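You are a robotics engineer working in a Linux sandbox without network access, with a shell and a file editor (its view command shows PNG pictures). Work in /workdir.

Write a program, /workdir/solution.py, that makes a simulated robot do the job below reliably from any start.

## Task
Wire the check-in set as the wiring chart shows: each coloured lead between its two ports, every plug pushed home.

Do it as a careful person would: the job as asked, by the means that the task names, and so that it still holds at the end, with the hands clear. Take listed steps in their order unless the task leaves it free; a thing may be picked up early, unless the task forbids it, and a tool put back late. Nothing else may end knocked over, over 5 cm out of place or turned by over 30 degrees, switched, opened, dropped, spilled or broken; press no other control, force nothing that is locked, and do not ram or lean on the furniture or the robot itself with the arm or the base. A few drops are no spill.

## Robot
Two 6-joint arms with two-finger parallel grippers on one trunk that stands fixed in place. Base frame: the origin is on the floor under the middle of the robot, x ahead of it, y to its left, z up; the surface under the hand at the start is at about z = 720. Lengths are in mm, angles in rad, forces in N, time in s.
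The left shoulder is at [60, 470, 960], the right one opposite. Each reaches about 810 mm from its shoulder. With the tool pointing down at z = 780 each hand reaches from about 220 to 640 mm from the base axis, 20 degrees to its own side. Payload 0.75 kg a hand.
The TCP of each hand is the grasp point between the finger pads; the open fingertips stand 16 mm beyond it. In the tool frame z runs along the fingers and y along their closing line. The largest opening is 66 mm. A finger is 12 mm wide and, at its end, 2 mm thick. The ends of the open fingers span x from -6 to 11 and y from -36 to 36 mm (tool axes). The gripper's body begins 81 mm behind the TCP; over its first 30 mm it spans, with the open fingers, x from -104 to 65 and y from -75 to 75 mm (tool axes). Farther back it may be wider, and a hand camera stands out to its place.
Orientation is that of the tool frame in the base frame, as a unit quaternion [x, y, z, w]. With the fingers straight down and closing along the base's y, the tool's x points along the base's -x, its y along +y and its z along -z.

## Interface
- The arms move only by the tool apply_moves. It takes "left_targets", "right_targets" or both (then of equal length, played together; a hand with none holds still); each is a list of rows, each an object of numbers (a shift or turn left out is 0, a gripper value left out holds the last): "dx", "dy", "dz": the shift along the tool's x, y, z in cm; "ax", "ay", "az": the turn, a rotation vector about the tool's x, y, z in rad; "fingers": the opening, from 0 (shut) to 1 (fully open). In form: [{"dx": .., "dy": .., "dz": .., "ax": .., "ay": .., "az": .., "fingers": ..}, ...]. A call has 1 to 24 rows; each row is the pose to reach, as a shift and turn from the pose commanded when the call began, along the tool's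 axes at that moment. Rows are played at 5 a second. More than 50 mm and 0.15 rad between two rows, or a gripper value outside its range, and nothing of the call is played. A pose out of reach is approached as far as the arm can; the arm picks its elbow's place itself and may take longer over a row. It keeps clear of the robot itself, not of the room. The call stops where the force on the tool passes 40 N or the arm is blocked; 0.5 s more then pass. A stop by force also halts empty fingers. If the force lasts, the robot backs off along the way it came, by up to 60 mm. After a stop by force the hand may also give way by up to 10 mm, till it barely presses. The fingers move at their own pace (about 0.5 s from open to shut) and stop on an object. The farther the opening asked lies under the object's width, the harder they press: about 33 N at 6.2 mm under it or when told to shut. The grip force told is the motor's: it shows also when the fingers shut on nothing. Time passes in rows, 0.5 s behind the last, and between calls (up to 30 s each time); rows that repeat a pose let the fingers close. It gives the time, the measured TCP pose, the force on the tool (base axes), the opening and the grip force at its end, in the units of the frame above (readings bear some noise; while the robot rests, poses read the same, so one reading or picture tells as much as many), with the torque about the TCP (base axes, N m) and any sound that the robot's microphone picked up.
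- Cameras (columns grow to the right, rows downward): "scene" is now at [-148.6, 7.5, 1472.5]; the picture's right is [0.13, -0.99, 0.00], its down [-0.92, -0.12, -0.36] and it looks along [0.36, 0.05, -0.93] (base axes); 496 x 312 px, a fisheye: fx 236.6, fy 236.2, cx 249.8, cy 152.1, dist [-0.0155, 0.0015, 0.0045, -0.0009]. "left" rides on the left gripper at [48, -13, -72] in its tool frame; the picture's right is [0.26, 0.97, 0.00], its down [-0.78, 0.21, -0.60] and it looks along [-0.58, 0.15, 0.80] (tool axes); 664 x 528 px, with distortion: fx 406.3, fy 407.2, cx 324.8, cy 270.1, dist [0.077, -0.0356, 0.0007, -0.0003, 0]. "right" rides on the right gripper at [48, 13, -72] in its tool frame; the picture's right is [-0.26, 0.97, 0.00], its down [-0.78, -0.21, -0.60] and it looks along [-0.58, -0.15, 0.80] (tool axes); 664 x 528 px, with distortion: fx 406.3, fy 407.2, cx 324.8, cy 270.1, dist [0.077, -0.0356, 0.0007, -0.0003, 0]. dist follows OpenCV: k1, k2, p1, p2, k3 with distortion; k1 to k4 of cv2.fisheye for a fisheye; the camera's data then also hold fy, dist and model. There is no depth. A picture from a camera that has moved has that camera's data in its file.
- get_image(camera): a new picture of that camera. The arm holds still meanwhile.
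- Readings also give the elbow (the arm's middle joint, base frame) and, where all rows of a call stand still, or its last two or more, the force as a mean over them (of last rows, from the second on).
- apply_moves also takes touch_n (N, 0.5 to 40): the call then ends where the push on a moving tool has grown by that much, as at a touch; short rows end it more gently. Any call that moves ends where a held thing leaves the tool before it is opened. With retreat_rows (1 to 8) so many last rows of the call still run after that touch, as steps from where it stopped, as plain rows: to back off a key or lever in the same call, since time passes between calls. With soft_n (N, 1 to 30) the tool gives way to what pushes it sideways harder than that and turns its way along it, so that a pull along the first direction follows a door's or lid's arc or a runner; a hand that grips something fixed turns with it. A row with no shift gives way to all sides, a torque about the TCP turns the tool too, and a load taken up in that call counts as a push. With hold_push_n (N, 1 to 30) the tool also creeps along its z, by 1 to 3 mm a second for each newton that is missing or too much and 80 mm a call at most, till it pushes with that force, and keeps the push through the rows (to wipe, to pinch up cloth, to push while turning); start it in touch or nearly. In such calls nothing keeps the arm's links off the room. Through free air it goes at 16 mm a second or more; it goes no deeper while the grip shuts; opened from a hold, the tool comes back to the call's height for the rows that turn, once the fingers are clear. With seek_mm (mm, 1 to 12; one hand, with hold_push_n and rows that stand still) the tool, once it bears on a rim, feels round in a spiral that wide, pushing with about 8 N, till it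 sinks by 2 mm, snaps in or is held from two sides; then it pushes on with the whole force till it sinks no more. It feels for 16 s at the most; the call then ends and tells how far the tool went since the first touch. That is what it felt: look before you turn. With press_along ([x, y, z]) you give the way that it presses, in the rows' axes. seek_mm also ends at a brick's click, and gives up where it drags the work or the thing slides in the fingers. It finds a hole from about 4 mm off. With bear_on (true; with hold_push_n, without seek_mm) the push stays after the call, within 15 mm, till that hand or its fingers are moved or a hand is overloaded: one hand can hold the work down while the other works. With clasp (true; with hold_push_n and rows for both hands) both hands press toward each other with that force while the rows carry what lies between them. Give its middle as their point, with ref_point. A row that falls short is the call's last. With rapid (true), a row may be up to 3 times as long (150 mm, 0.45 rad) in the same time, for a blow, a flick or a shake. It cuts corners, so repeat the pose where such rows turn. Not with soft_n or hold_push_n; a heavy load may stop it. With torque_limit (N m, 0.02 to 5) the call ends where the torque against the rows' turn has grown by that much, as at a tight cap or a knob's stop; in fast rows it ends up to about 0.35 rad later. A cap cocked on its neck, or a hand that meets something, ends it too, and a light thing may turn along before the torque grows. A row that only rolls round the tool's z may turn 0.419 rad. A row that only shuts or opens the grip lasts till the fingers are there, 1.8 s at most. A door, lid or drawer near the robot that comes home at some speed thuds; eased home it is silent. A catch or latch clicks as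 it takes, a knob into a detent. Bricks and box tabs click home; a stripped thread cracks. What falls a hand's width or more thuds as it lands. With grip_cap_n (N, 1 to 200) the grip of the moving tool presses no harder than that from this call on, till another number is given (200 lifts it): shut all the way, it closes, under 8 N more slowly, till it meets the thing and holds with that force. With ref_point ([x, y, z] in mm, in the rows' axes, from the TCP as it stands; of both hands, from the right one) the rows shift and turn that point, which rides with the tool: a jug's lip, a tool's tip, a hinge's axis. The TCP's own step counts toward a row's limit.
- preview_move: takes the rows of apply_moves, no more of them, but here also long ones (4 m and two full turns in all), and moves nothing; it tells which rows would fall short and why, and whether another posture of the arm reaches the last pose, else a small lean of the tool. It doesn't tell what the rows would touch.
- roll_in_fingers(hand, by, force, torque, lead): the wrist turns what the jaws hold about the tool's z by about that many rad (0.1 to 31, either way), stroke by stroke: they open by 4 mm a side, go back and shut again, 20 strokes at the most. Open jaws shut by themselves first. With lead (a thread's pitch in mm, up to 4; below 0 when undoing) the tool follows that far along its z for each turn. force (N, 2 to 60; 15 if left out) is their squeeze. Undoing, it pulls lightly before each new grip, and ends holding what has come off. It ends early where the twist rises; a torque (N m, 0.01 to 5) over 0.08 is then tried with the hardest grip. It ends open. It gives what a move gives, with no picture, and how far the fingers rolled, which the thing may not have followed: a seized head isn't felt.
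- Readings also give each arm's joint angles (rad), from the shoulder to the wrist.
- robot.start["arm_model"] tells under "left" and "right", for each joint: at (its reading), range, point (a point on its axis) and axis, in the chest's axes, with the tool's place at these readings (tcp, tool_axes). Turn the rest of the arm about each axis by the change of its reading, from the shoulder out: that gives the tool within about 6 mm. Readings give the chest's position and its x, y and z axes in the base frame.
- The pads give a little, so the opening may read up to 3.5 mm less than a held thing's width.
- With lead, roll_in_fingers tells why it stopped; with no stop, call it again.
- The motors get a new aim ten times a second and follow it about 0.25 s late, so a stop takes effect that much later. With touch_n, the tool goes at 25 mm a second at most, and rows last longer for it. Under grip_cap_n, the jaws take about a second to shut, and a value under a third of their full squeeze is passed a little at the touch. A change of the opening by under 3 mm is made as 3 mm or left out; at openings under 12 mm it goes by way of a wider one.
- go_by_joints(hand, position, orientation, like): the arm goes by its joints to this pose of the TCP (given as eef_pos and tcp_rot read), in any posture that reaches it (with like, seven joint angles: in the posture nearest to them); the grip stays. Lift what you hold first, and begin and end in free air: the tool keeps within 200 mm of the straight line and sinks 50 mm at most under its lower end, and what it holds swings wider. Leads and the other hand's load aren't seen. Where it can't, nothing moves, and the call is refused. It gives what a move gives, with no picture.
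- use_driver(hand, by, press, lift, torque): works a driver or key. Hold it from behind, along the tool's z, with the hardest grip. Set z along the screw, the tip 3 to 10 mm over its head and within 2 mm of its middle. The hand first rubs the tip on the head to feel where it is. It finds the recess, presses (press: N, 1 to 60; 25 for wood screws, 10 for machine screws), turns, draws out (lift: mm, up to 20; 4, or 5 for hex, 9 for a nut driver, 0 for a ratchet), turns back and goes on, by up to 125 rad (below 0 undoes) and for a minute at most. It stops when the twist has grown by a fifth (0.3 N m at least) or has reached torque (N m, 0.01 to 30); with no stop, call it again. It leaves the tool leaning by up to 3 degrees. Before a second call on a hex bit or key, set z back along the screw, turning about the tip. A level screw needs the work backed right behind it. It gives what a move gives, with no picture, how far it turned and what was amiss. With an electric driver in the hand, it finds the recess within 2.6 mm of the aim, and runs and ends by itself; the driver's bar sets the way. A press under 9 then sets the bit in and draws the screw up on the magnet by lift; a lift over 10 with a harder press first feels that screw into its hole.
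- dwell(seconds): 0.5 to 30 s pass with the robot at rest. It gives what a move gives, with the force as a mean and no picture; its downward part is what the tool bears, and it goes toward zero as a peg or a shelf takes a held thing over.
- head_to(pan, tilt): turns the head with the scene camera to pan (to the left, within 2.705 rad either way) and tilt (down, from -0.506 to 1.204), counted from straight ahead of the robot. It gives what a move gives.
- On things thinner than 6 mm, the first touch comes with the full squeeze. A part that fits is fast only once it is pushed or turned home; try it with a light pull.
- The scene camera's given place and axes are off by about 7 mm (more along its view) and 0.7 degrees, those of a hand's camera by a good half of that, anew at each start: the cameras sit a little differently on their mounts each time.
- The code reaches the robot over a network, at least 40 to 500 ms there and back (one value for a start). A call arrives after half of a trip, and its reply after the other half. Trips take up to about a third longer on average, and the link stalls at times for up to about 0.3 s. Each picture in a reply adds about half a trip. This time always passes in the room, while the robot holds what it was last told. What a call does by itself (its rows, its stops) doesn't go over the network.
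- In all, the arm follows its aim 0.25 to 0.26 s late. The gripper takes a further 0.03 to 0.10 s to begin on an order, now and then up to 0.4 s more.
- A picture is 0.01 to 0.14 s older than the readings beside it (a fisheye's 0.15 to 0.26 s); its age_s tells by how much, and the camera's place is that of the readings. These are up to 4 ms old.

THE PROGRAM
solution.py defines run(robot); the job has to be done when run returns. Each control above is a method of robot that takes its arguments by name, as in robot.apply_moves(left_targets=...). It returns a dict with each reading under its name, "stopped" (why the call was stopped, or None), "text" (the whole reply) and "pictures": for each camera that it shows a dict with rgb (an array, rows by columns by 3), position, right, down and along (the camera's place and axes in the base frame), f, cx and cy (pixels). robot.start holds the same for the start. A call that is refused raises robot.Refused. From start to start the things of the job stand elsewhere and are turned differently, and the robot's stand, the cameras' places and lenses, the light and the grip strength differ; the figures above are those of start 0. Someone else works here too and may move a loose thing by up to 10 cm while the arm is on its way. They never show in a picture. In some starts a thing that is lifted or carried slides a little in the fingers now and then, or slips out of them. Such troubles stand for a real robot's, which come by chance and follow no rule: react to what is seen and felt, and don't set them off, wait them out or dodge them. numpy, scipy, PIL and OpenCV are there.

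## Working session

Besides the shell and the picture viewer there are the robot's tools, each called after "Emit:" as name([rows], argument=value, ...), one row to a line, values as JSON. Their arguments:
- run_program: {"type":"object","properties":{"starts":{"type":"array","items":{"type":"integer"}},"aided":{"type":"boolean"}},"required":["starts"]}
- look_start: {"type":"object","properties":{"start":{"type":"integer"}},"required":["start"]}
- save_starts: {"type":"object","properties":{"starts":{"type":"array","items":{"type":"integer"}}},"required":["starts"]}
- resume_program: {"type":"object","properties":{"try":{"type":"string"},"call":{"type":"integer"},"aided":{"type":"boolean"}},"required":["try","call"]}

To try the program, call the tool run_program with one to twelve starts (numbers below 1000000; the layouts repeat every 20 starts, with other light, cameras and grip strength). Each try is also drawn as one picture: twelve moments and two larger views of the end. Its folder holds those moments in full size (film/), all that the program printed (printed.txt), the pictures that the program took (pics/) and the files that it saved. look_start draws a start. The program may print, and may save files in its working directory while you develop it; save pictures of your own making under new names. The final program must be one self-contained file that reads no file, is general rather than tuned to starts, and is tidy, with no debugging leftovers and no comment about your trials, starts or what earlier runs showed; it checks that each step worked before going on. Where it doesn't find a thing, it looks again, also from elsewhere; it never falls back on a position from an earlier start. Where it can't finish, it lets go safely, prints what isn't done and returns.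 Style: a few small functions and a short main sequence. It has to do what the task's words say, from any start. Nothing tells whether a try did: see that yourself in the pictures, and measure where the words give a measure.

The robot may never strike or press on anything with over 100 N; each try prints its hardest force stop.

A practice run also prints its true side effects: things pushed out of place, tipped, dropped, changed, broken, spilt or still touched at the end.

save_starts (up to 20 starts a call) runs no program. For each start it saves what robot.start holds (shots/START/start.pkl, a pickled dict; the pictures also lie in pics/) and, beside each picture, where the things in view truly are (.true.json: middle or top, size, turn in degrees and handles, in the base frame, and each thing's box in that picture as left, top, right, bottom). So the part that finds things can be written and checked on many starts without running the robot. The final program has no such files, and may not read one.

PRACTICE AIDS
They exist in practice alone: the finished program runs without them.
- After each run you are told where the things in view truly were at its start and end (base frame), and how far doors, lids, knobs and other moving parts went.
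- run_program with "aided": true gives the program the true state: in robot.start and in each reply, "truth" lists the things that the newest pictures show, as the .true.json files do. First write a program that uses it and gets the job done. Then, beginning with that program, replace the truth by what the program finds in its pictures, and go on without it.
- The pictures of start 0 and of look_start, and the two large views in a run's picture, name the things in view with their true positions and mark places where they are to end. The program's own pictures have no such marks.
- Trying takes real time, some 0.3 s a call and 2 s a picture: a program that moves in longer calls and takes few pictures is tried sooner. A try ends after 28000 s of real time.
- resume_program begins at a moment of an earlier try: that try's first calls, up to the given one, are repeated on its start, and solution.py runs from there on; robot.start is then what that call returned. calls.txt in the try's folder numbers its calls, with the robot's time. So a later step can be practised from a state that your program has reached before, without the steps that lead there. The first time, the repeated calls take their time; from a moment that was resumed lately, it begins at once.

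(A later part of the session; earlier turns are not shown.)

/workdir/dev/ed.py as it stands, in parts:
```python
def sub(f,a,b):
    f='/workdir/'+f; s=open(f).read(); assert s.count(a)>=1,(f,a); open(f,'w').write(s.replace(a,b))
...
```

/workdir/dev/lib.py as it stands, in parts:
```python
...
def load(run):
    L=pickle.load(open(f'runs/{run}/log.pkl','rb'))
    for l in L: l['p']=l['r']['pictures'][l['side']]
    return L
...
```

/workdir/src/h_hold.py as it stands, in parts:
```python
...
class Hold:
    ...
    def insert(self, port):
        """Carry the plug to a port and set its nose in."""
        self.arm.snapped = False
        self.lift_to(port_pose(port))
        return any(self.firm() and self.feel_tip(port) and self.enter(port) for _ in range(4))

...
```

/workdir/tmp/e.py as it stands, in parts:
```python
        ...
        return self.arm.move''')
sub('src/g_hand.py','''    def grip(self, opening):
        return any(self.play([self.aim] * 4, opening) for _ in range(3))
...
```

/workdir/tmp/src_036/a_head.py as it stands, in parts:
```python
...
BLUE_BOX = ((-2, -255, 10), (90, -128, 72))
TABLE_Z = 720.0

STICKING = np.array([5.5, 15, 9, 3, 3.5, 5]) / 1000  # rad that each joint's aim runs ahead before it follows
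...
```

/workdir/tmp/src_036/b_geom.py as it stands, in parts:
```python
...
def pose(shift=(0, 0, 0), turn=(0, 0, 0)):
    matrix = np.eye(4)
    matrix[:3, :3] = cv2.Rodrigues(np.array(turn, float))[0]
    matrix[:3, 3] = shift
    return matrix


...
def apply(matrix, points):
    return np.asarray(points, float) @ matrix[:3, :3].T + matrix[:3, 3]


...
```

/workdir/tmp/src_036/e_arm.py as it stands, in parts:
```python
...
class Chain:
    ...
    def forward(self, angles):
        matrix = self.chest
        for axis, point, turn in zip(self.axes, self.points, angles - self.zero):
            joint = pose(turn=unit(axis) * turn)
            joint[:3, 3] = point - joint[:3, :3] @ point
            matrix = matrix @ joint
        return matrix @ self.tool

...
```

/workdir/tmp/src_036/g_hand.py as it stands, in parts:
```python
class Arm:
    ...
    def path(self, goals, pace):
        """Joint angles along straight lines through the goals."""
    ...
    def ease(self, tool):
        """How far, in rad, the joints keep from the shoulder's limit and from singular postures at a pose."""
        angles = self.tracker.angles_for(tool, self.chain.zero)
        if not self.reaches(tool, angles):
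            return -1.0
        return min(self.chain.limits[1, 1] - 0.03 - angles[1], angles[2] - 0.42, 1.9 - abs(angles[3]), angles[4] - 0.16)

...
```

```bash
cd /workdir && cat dev/plan.py | head -30; python3 - <<'EOF'
import pickle,numpy as np
np.set_printoptions(suppress=True,precision=2,linewidth=170)
s=pickle.load(open('/workdir/shots/65/start.pkl','rb')); print(s.keys()); print(s['arm_model']['left'])
EOF
```

```text
import sys,re,time; sys.path.insert(0,'dev')
from v import *
from t14 import table
for run in sys.argv[1:]:
    L=getlog(run); k=int(run.split('start')[1])%20
    S=[(int(m[2]),int(m[1])) for m in (re.match(r'\[(\d+)\] SEARCH from (\d+)',l) for l in open(f'runs/{run}/log.txt')) if m]
    a,b=S[0]; ns=[n for n in L if a<n<=b]
    class R: start=pickle.load(open(f'shots/{k}/start.pkl','rb'))
    R.start.setdefault('text','')
    Arm.park=lambda s:None; job=Job(R); found=[]
    for n in ns:
        t=table(run,L,n)[0]; job.over.update(t.crossings()); found+=t.plugs(list(LEADS)); job.arms[L[n]['side']=='right'].tracker.state=L[n]['state']
    job.plugs=distinct(found); out=[]
    while job.open_ports() and len(out)<14:
        steps=[s for p in job.pairs() for s in job.steps(*p)]
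        if not steps: out.append('STUCK'); break
        s=min(steps,key=lambda s:s.cost); job.tries[s.port]+=1; h=job.hurdles(s.plug,s.port); job.plugs=[p for p in job.plugs if p is not s.plug]
        out.append(f"{s.plug.colour[0]}{middle(s.plug)[1]:.0f}{'>' if s.direct else '~'}{PORTS[s.port].y:.0f}{'!'*h}:{np.degrees(s.pitch):.0f}({s.cost:.0f})")
        if s.direct: job.seated.add(s.port)
        else: job.plugs.append(s.plug._replace(pose=pose((-45,PORTS[s.port].y,6),(0,0,-0.4*(s.port=='POWER')))))
    print(k,[f'{a[0]}>{b[0]}' for a,b in job.over],*out)
dict_keys(['stopped', 'text', 'time_s', 'left_eef_pos', 'left_tcp_rot', 'left_contact_force', 'left_torque', 'left_width', 'left_gripper_force', 'left_joint angles', 'left_elbow', 'right_eef_pos', 'right_tcp_rot', 'right_contact_force', 'right_torque', 'right_width', 'right_gripper_force', 'right_joint angles', 'right_elbow', 'chest position', 'chest axes', 'head pan, tilt', 'pictures', 'arm_model'])
{'at': [0.90792, 0.30857, 0.0, 1.40482, -0.00035, 1.45054, 0.90251], 'range': [[-3.05433, 3.05433], [-1.81514, 1.22173], [0.0, 0.0], [0.03491, 3.10669], [-3.05433, 3.05433], [-1.8326, 2.19911], [-3.05433, 3.05433]], 'point': [[60.0, 470.0, -48.1], [60.0, 470.0, 0.0], [60.0, 470.0, 0.0], [151.0, 353.5, 267.8], [272.8, 197.4, 239.3], [333.7, 119.4, 225.1], [332.3, 121.3, 120.4]], 'axis': [[0.0, 0.0, -1.0], [0.7882, 0.6154, 0.0], [0.0, 0.0, 0.0], [0.7882, 0.6154, 0.0], [-0.6091, 0.7802, 0.1421], [0.7883, 0.6153, 0.0003], [0.0135, -0.0178, 0.9998]], 'slides': [False, False, False, False, False, False, False], 'tcp': [331.1, 122.9, 25.4], 'tool_axes': [[-0.9999, 0.0046, 0.0128], [0.0048, 0.9998, 0.0177], [-0.0127, 0.0178, -0.9998]]}
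```

```bash
cd /workdir && python3 - <<'EOF'
import sys; sys.path.insert(0,'dev')
from ed import *
f='src/g_hand.py'
sub(f,'''        """How far, in rad, the joints keep from the shoulder's limit and from singular postures at a pose."""''','''        """How far, in rad, a pose keeps from the shoulder's limit, from singular postures and from the trunk."""''')
sub(f,'''        return min(self.chain.limits[1, 1] - 0.03 - angles[1], angles[2] - 0.42, 1.9 - abs(angles[3]), angles[4] - 0.16)''','''        heel = apply(self.chain.forward(angles), (65, 0, -81))  # the gripper body's rear edge
        return min(self.chain.limits[1, 1] - 0.03 - angles[1], angles[2] - 0.42, 1.9 - abs(angles[3]), angles[4] - 0.16,
                   (heel[0] - TRUNK_X) / 100)''')
sub('src/a_head.py',"TABLE_Z = 720.0\n","TABLE_Z, TRUNK_X = 720.0, 186.0  # in the base frame\n")
EOF
python3 dev/build.py dev/log.py && python3 dev/t28.py 2 037_start65:319 037_start65:872 037_start65:978 037_start82:49 && cat src/b_geom.py src/c_view.py src/d_models.py && sed -n 75,140p src/e_arm.py
```

```text
1660 lines
037_start65:319 6 0.4
   orange [-76, -87, -12] USB 2     pick right 30 [ 0.  0.  0. 33.] 5.0
   green [-47, 39, -18] USB 1     drag 16.9 left 0.5 [-43, 38, -18] [-28.08  30.     0.  ] [ 0.  0.  0. 33.] 5.0
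   blue [-62, -43, -12] LAN 2     pick right 30 [ 0.  0.  0. 32.] 5.0
   blue [-75, -166, -6] DOOR LOCKS     pick right 30 [ 0.  0.  0. 32.] 5.0
   orange [-69, 25, -40] KEY WRITER     drag 5.4 right 0.5 [-186, 87, 1] [ -6.02 -30.     0.  ] [ 0.  0.  0. 21.] 5.0
   red [-10, -229, -31] DC IN     pick right 30 [ 0.  0.  0. 29.] 5.0
037_start65:872 3 0.3
   orange [-102, 74, -51] KEY WRITER     drag 5.4 left 0.3 [-134, 116, -53] [ 20. -30.   0.] [ 0.  0.  0. 21.] -2.7
   green [-76, 85, -28] USB 1     drag 16.9 left 0.5 [-73, 83, -28] [ 1.42 30.    0.  ] [ 0.  0.  0. 33.] 5.0
037_start65:978 4 0.3
   orange [-87, 85, -33] KEY WRITER     drag 5.4 left 0.3 [-201, 127, 5] [ 12.49 -30.     0.  ] [ 0.  0.  0. 14.] 2.8
   green [-68, 107, 1] USB 1     pick left 30 [ 4.  0.  0. 33.] 0.1
037_start82:49 15 0.6
   green [-73, 251, -20] PRINTER     pick left 20 [ 0.  0.  0. 30.] 5.0
   orange [-80, 12, -27] USB 2     pick left 30 [ 0.  0.  0. 33.] 5.0
   green [-119, 127, -20] USB 1     pick left 30 [ 0.  0.  0. 33.] 5.0
   blue [-136, -51, -20] DOOR LOCKS     pick right 30 [ 0.  0.  0. 32.] 5.0
   blue [-92, 73, -20] LAN 2     pick right 30 [ 0.  0.  0. 32.] 5.0
   orange [-19, 129, -27] KEY WRITER     pick left 30 [ 0.  0.  0. 30.] 5.0
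   red [-60, -374, -17] POWER     pick right 16 [ 0.  0.  0. 29.] 5.0
   red [-22, -246, -17] DC IN     pick right 30 [ 0.  0.  0. 29.] 5.0

# ---------------------------------------------------------------- geometry

def pose(shift=(0, 0, 0), turn=(0, 0, 0)):
    matrix = np.eye(4)
    matrix[:3, :3] = cv2.Rodrigues(np.array(turn, float))[0]
    matrix[:3, 3] = shift
    return matrix


def inverse(matrix):
    return np.linalg.inv(matrix)


def vector(matrix):
    """Shift and rotation vector of a pose."""
    return np.r_[matrix[:3, 3], Rotation.from_matrix(matrix[:3, :3]).as_rotvec()]


def nudged(matrix, step):
    """A pose moved by a shift and a rotation vector along its own axes."""
    return matrix @ pose(step[:3], step[3:6])


def apply(matrix, points):
    return np.asarray(points, float) @ matrix[:3, :3].T + matrix[:3, 3]


def unit(vectors):
    return vectors / (np.linalg.norm(vectors, axis=-1, keepdims=True) + 1e-12)


def jacobian(function, x):
    base = function(x)
    return base, np.array([(function(x + 1e-4 * e) - base) / 1e-4 for e in np.eye(len(x))]).T


def stroke(a, b, count, margin=0.12):
    """Edge samples along a line, each a point and a second one just ahead of it."""
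    a, b = np.array(a, float), np.array(b, float)
    points = a + np.linspace(margin, 1 - margin, count)[:, None] * (b - a)
    return np.stack([points, points + 0.2 * unit(b - a)], axis=1)



def hand_pose(position, yaw=0.0, pitch=0.0):
    """The tool with its fingers down, leaning forward by pitch and turned by yaw."""
    return pose(position, (0, 0, yaw)) @ pose(turn=(0, np.pi - pitch, 0))

# ---------------------------------------------------------------- pictures

class View:
    """One picture of a hand camera. Points are in the camera's frame."""

    def __init__(self, picture):
        self.rgb = picture["rgb"].astype(np.float32)
        self.lens = np.array([[picture["f"], 0, picture["cx"]], [0, picture["fy"], picture["cy"]], [0, 0, 1]])
        self.dist = np.array(picture["dist"], float)
        self.clear = np.zeros(self.rgb.shape[:2], np.uint8)
        self.clear[4:-4, 4:-4] = 1

    def project(self, points):
        k1, k2, p1, p2 = self.dist[:4]
        depth = np.maximum(points[..., 2], 1.0)
        x, y = points[..., 0] / depth, points[..., 1] / depth
        r2 = np.minimum(x * x + y * y, 1.6)
        gain = 1 + k1 * r2 + k2 * r2 * r2
        u = x * gain + 2 * p1 * x * y + p2 * (r2 + 2 * x * x)
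        v = y * gain + 2 * p2 * x * y + p1 * (r2 + 2 * y * y)
        return np.stack([u, v], axis=-1) * np.diag(self.lens)[:2] + self.lens[:2, 2]

    def rays(self, pixels):
        flat = cv2.undistortPoints(np.array(pixels, float).reshape(-1, 1, 2), self.lens, self.dist)[:, 0]
        return np.c_[flat, np.ones(len(flat))]

    def cover(self, bodies, margin):
        """A mask of what these convex bodies cover, each given by its corners."""
        mask = np.zeros_like(self.clear)
        for corners in bodies:
            if corners[:, 2].min() > 5:
                hull = cv2.convexHull(np.clip(self.project(corners), -5000, 5000).round().astype(np.int32))
                cv2.fillConvexPoly(mask, hull, 1)
                cv2.polylines(mask, [hull], True, 1, 2 * margin + 1)
        return mask

    def hiding(self, mask):
        """The same view, with these pixels marked as hidden."""
        view = copy.copy(self)
        view.clear = self.clear * (mask == 0)
        return view

    def without(self, bodies):
        return self.hiding(self.cover(bodies, 4))

    def scale(self, points):
        """Pixels to the mm at these points."""
        return self.lens[0, 0] / points[..., 2]

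    def normals(self, edges):
        """Where edge samples lie in the picture, and the direction to their right."""
        pixels = self.project(edges)
        along = unit(pixels[:, 1] - pixels[:, 0])
        return pixels[:, 0], np.c_[-along[:, 1], along[:, 0]]


def sample(image, pixels, order=1):
    return map_coordinates(image, [pixels[..., 1], pixels[..., 0]], order=order)


def rises(field, pixels, normals, reach):
    """The steepest rise of the field along each normal: how far off it is, and how steep."""
    steps = np.arange(-reach - 1, reach + 1.01, 0.5)
    values = sample(field, pixels[:, None] + steps[:, None] * normals[:, None])
    slope = values[:, 3:] - values[:, :-3]
    middle = (steps[3:] + steps[:-3]) / 2
    peak = (slope * (1 - 0.3 * (middle / reach) ** 2))[:, 1:-1].argmax(axis=1) + 1
    before, top, after = (slope[np.arange(len(peak)), peak + k] for k in (-1, 0, 1))
    offset = np.clip(0.25 * (before - after) / np.minimum(before - 2 * top + after, -1e-6), -0.5, 0.5)
    return middle[peak] + offset, np.where((top >= before) & (top >= after), top / 1.5, 0)


Fit = namedtuple("Fit", "step spread seen matched")


def fit_edges(view, field, place, edges, prior, reaches, floor, start):
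    """Find the step for which the edges, put in the camera's frame by place(step), lie on rises
    of the field. edges(matrix) gives their samples; the field is higher to their right."""
    size = len(prior)
    weight = np.diag(np.r_[np.zeros(size), 8.0])
    weight[:size, :size] = inverse(prior)
    x = np.r_[start, 0.0]
    for reach in reaches:
        samples = edges(place(x[:size]))
        pixels, normals = view.normals(apply(place(x[:size]), samples))
        offsets, steep = rises(field, pixels, normals, reach)
        found = pixels + offsets[:, None] * normals
        seen = sample(view.clear, pixels, 0) > 0
        usable = seen & (sample(view.clear, found, 0) > 0) & (steep > floor)

        def misses(y):
            gaps = view.project(apply(place(y[:size]), samples[:, 0])) - found
            return (gaps * normals).sum(axis=1) - y[size]  # the last unknown: bright areas bloom

        for scale in (reach / 2, reach / 4, reach / 6):
            miss, slopes = jacobian(misses, x)
            trust = usable / (1 + (miss / max(scale, 0.4)) ** 2) / max(scale, 0.6) ** 2
            information = (slopes.T * trust) @ slopes + weight
            x = x - np.linalg.solve(information, slopes.T @ (trust * miss) + weight @ x)
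    tolerance = np.maximum(1.2, 0.4 * view.scale(apply(place(x[:size]), samples[:, 0])))
    return Fit(x[:size], inverse(information)[:size, :size], seen, usable & (abs(misses(x)) < tolerance))


def best_shift(view, field, edges, reach, cap):
    """The shift in pixels that lays the most edge samples on rises of the field."""
    pixels, normals = view.normals(edges)
    smooth = cv2.GaussianBlur(field, (0, 0), 1.2)
    slope_v, slope_u = (g * view.clear for g in np.gradient(smooth))
    grid = np.stack(np.meshgrid(*[np.arange(-reach, reach + 1, 1.5)] * 2), axis=-1).reshape(-1, 2)
    at = pixels + grid[:, None]
    rise = sample(slope_u, at, 0) * normals[:, 0] + sample(slope_v, at, 0) * normals[:, 1]
    score = np.clip(rise / cap, -0.5, 1).sum(axis=1) * (1 - 0.15 * (grid ** 2).sum(axis=1) / reach ** 2)
    return grid[score.argmax()]


def step_for_shift(view, place, points, shift, prior):
    """The likeliest step that moves these points by so many pixels."""
    slopes = jacobian(lambda x: view.project(apply(place(x), points)).mean(axis=0), np.zeros(len(prior)))[1]
    return prior @ slopes.T @ np.linalg.solve(slopes @ prior @ slopes.T + 0.1 * np.eye(2), shift)


# ---------------------------------------------------------------- the fingers and the ports

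FINGER = np.array([[-4.1, 0, -9], [-0.6, 0, 16], [10, 0, 16], [14.7, 11.5, -9]])  # outline, tool frame


def finger_points(points, opening, side):
    return (points + [0, opening / 2, 0]) * [1, side, 1]


def finger_edges(opening):
    outlines = finger_points(FINGER, opening, 1), finger_points(FINGER, opening, -1)[::-1]
    return np.concatenate([stroke(line[k + 1], line[k], count) for line in outlines
                           for k, count in enumerate((14, 8, 14))])


def finger_bodies(mount, opening):
    """Corners of both fingers in the camera's frame, first the one on the camera's side."""
    body = np.r_[FINGER[1:], [[-38, 11, -59], [-38, 150, -59], [-12, 62, -48], [22, 32, -48]]]
    near = np.sign(mount[1, 3])
    return [apply(inverse(mount), finger_points(body, opening, side)) for side in (near, -near)]


def frame_edges(y, width, height, bright_inside):
    corners = [(0, y + a * width / 2, PORT_Z + b * height / 2) for a, b in ((1, 1), (-1, 1), (-1, -1), (1, -1))]
    corners = corners if bright_inside else corners[::-1]
    return np.concatenate([stroke(a, b, int(2 + np.linalg.norm(np.subtract(a, b)) / 4), 0.2)
                           for a, b in zip(corners, corners[1:] + corners[:1])])


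def port_edges(name):
    port = PORTS[name]
    kind = port.kind
    if kind == DC:
        angle = np.linspace(0, 2 * np.pi, 12, endpoint=False)[:, None] + [0, 0.02]
        radius = (kind.nose_width + HOLE_PLAY) / 2
        hole = np.stack([0 * angle, port.y + radius * np.sin(angle), PORT_Z + radius * np.cos(angle)], axis=-1)
    else:
        hole = frame_edges(port.y, kind.nose_width + HOLE_PLAY, kind.nose_height + HOLE_PLAY, False)
    if name == "KEY WRITER":
        return hole
    return np.concatenate([hole, frame_edges(port.y, *BEZEL, True)])


PORT_EDGES = np.concatenate([port_edges(name) for name in PORTS])


def set_edges(camera_y):
    """Edge samples of the ports, and of those sides of the black boxes that stand out from the camera's place."""
    sides = [stroke(*[(2.7, y, 14.5), (2.7, y, top)][::-way], int(top / 2) - 5, 0)
             for y, way, top in BOX_SIDES if way * (y - camera_y) > 0]
    return np.concatenate([PORT_EDGES, *sides])


def find_bezels(view):
    """Corners of the white four-sided plates with a dark hole in their middle."""
    white = cv2.GaussianBlur(view.rgb.min(axis=2), (0, 0), 0.7)
    plates = []
    for level in range(50, 240, 15):
        outlines, links = cv2.findContours((white > level).astype(np.uint8), cv2.RETR_CCOMP, cv2.CHAIN_APPROX_NONE)
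        for hole, link in zip(outlines, links[0] if outlines else []):
            rim = outlines[link[3]]
            area = cv2.contourArea(rim) if link[3] >= 0 and len(hole) > 8 else 0
            if area < 300 or not 0.02 < cv2.contourArea(hole) / area < 0.3:
                continue
            hull = cv2.convexHull(rim)
            corners = cv2.approxPolyDP(hull, 0.04 * cv2.arcLength(hull, True), True)[:, 0]
            middle = hole[:, 0].mean(axis=0)
            if (len(corners) == 4 and area > 0.93 * cv2.contourArea(hull) and cv2.contourArea(corners) > 0.85 * area
                    and np.linalg.norm(middle - corners.mean(axis=0)) < 0.1 * area ** 0.5
                    and all(np.linalg.norm(middle - other.mean(axis=0)) > 6 for other in plates)):
                plates.append(corners.astype(float))
    return plates

        """Correct the state by the ports in view; tells how many edge samples agreed."""
        camera, slopes, prior = self.expect(angles)
        edges = set_edges(camera[1, 3])
        near = apply(inverse(camera), edges[:, 0])
        edges = edges[(near[:, 2] > 40) & (near[:, 2] < 420) & (sample(view.clear, view.project(near), 0) > 0)]
        if len(edges) < 10:
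            return 0
        field = view.rgb[..., :2].mean(axis=2)

        def place(step):
            return inverse(nudged(camera, step))

        sway = jacobian(lambda x: view.project(apply(place(x), edges[:, 0])).mean(axis=0), np.zeros(6))[1]
        reach = np.clip(3.5 * np.trace(sway @ prior @ sway.T) ** 0.5, 9, 36)
        shift = best_shift(view, field, apply(inverse(camera), edges), reach, 12)
        start = step_for_shift(view, place, edges[:, 0], shift, prior)
        fit = fit_edges(view, field, place, lambda _: edges, prior, (6, 4, 2), 6, start)
        if fit.matched.sum() < max(10, 0.45 * fit.seen.sum()):
            return 0
        gain = self.spread @ slopes.T @ inverse(prior)
        self.state = self.state + gain @ fit.step
        self.spread = self.spread - gain @ (prior - fit.spread) @ gain.T
        return fit.matched.sum()

    def acquire(self, view, angles):
        """Find the set anew: try each plate in view as each port, and keep the best reading."""
        camera, slopes, prior = self.expect(angles)
        field = view.rgb.min(axis=2)

        def place(step):
            return inverse(nudged(camera, step))

        tries = []
        for corners in find_bezels(view):
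            for port in PORTS.values():
                plate = np.array([(0, port.y + a * BEZEL[0] / 2, PORT_Z + b * BEZEL[1] / 2)
                                  for a in (1, -1) for b in (1, -1)])
                expected = view.project(apply(inverse(camera), plate))
                order = (unit(expected - expected.mean(axis=0)) @ unit(corners - corners.mean(axis=0)).T).argmax(axis=1)
                step = np.zeros(6)
                for _ in range(5):
                    miss, rate = jacobian(lambda x: (view.project(apply(place(x), plate)) - corners[order]).ravel(), step)
                    step = prior @ rate.T @ np.linalg.solve(rate @ prior @ rate.T + np.eye(8), rate @ step - miss)
                    step /= max(1, (step @ np.linalg.solve(prior, step)) ** 0.5 / 6)
                if step @ np.linalg.solve(prior, step) < 25:
                    fit = fit_edges(view, field, place, lambda _: PORT_EDGES, prior, (8, 8, 6, 4, 2), 6, step)
                    tries.append((2 * fit.matched.sum() - fit.seen.sum(), fit.step))
        tries.sort(key=lambda entry: -entry[0])
        if not tries or tries[0][0] < 50:
            return False
        score, step = tries[0]
        if any(other > 0.8 * score for other, moved in tries if np.linalg.norm(moved[:3] - step[:3]) > 25):
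            return False
        goal, origin = nudged(camera, step), self.state
        for _ in range(4):
            miss, rate = jacobian(lambda s: vector(inverse(goal) @ self.tool(angles, s) @ self.mount), self.state)
            self.state = origin + self.spread @ rate.T @ np.linalg.solve(
                rate @ self.spread @ rate.T, rate @ (self.state - origin) - miss)
        return self.update(view, angles) > 0
```

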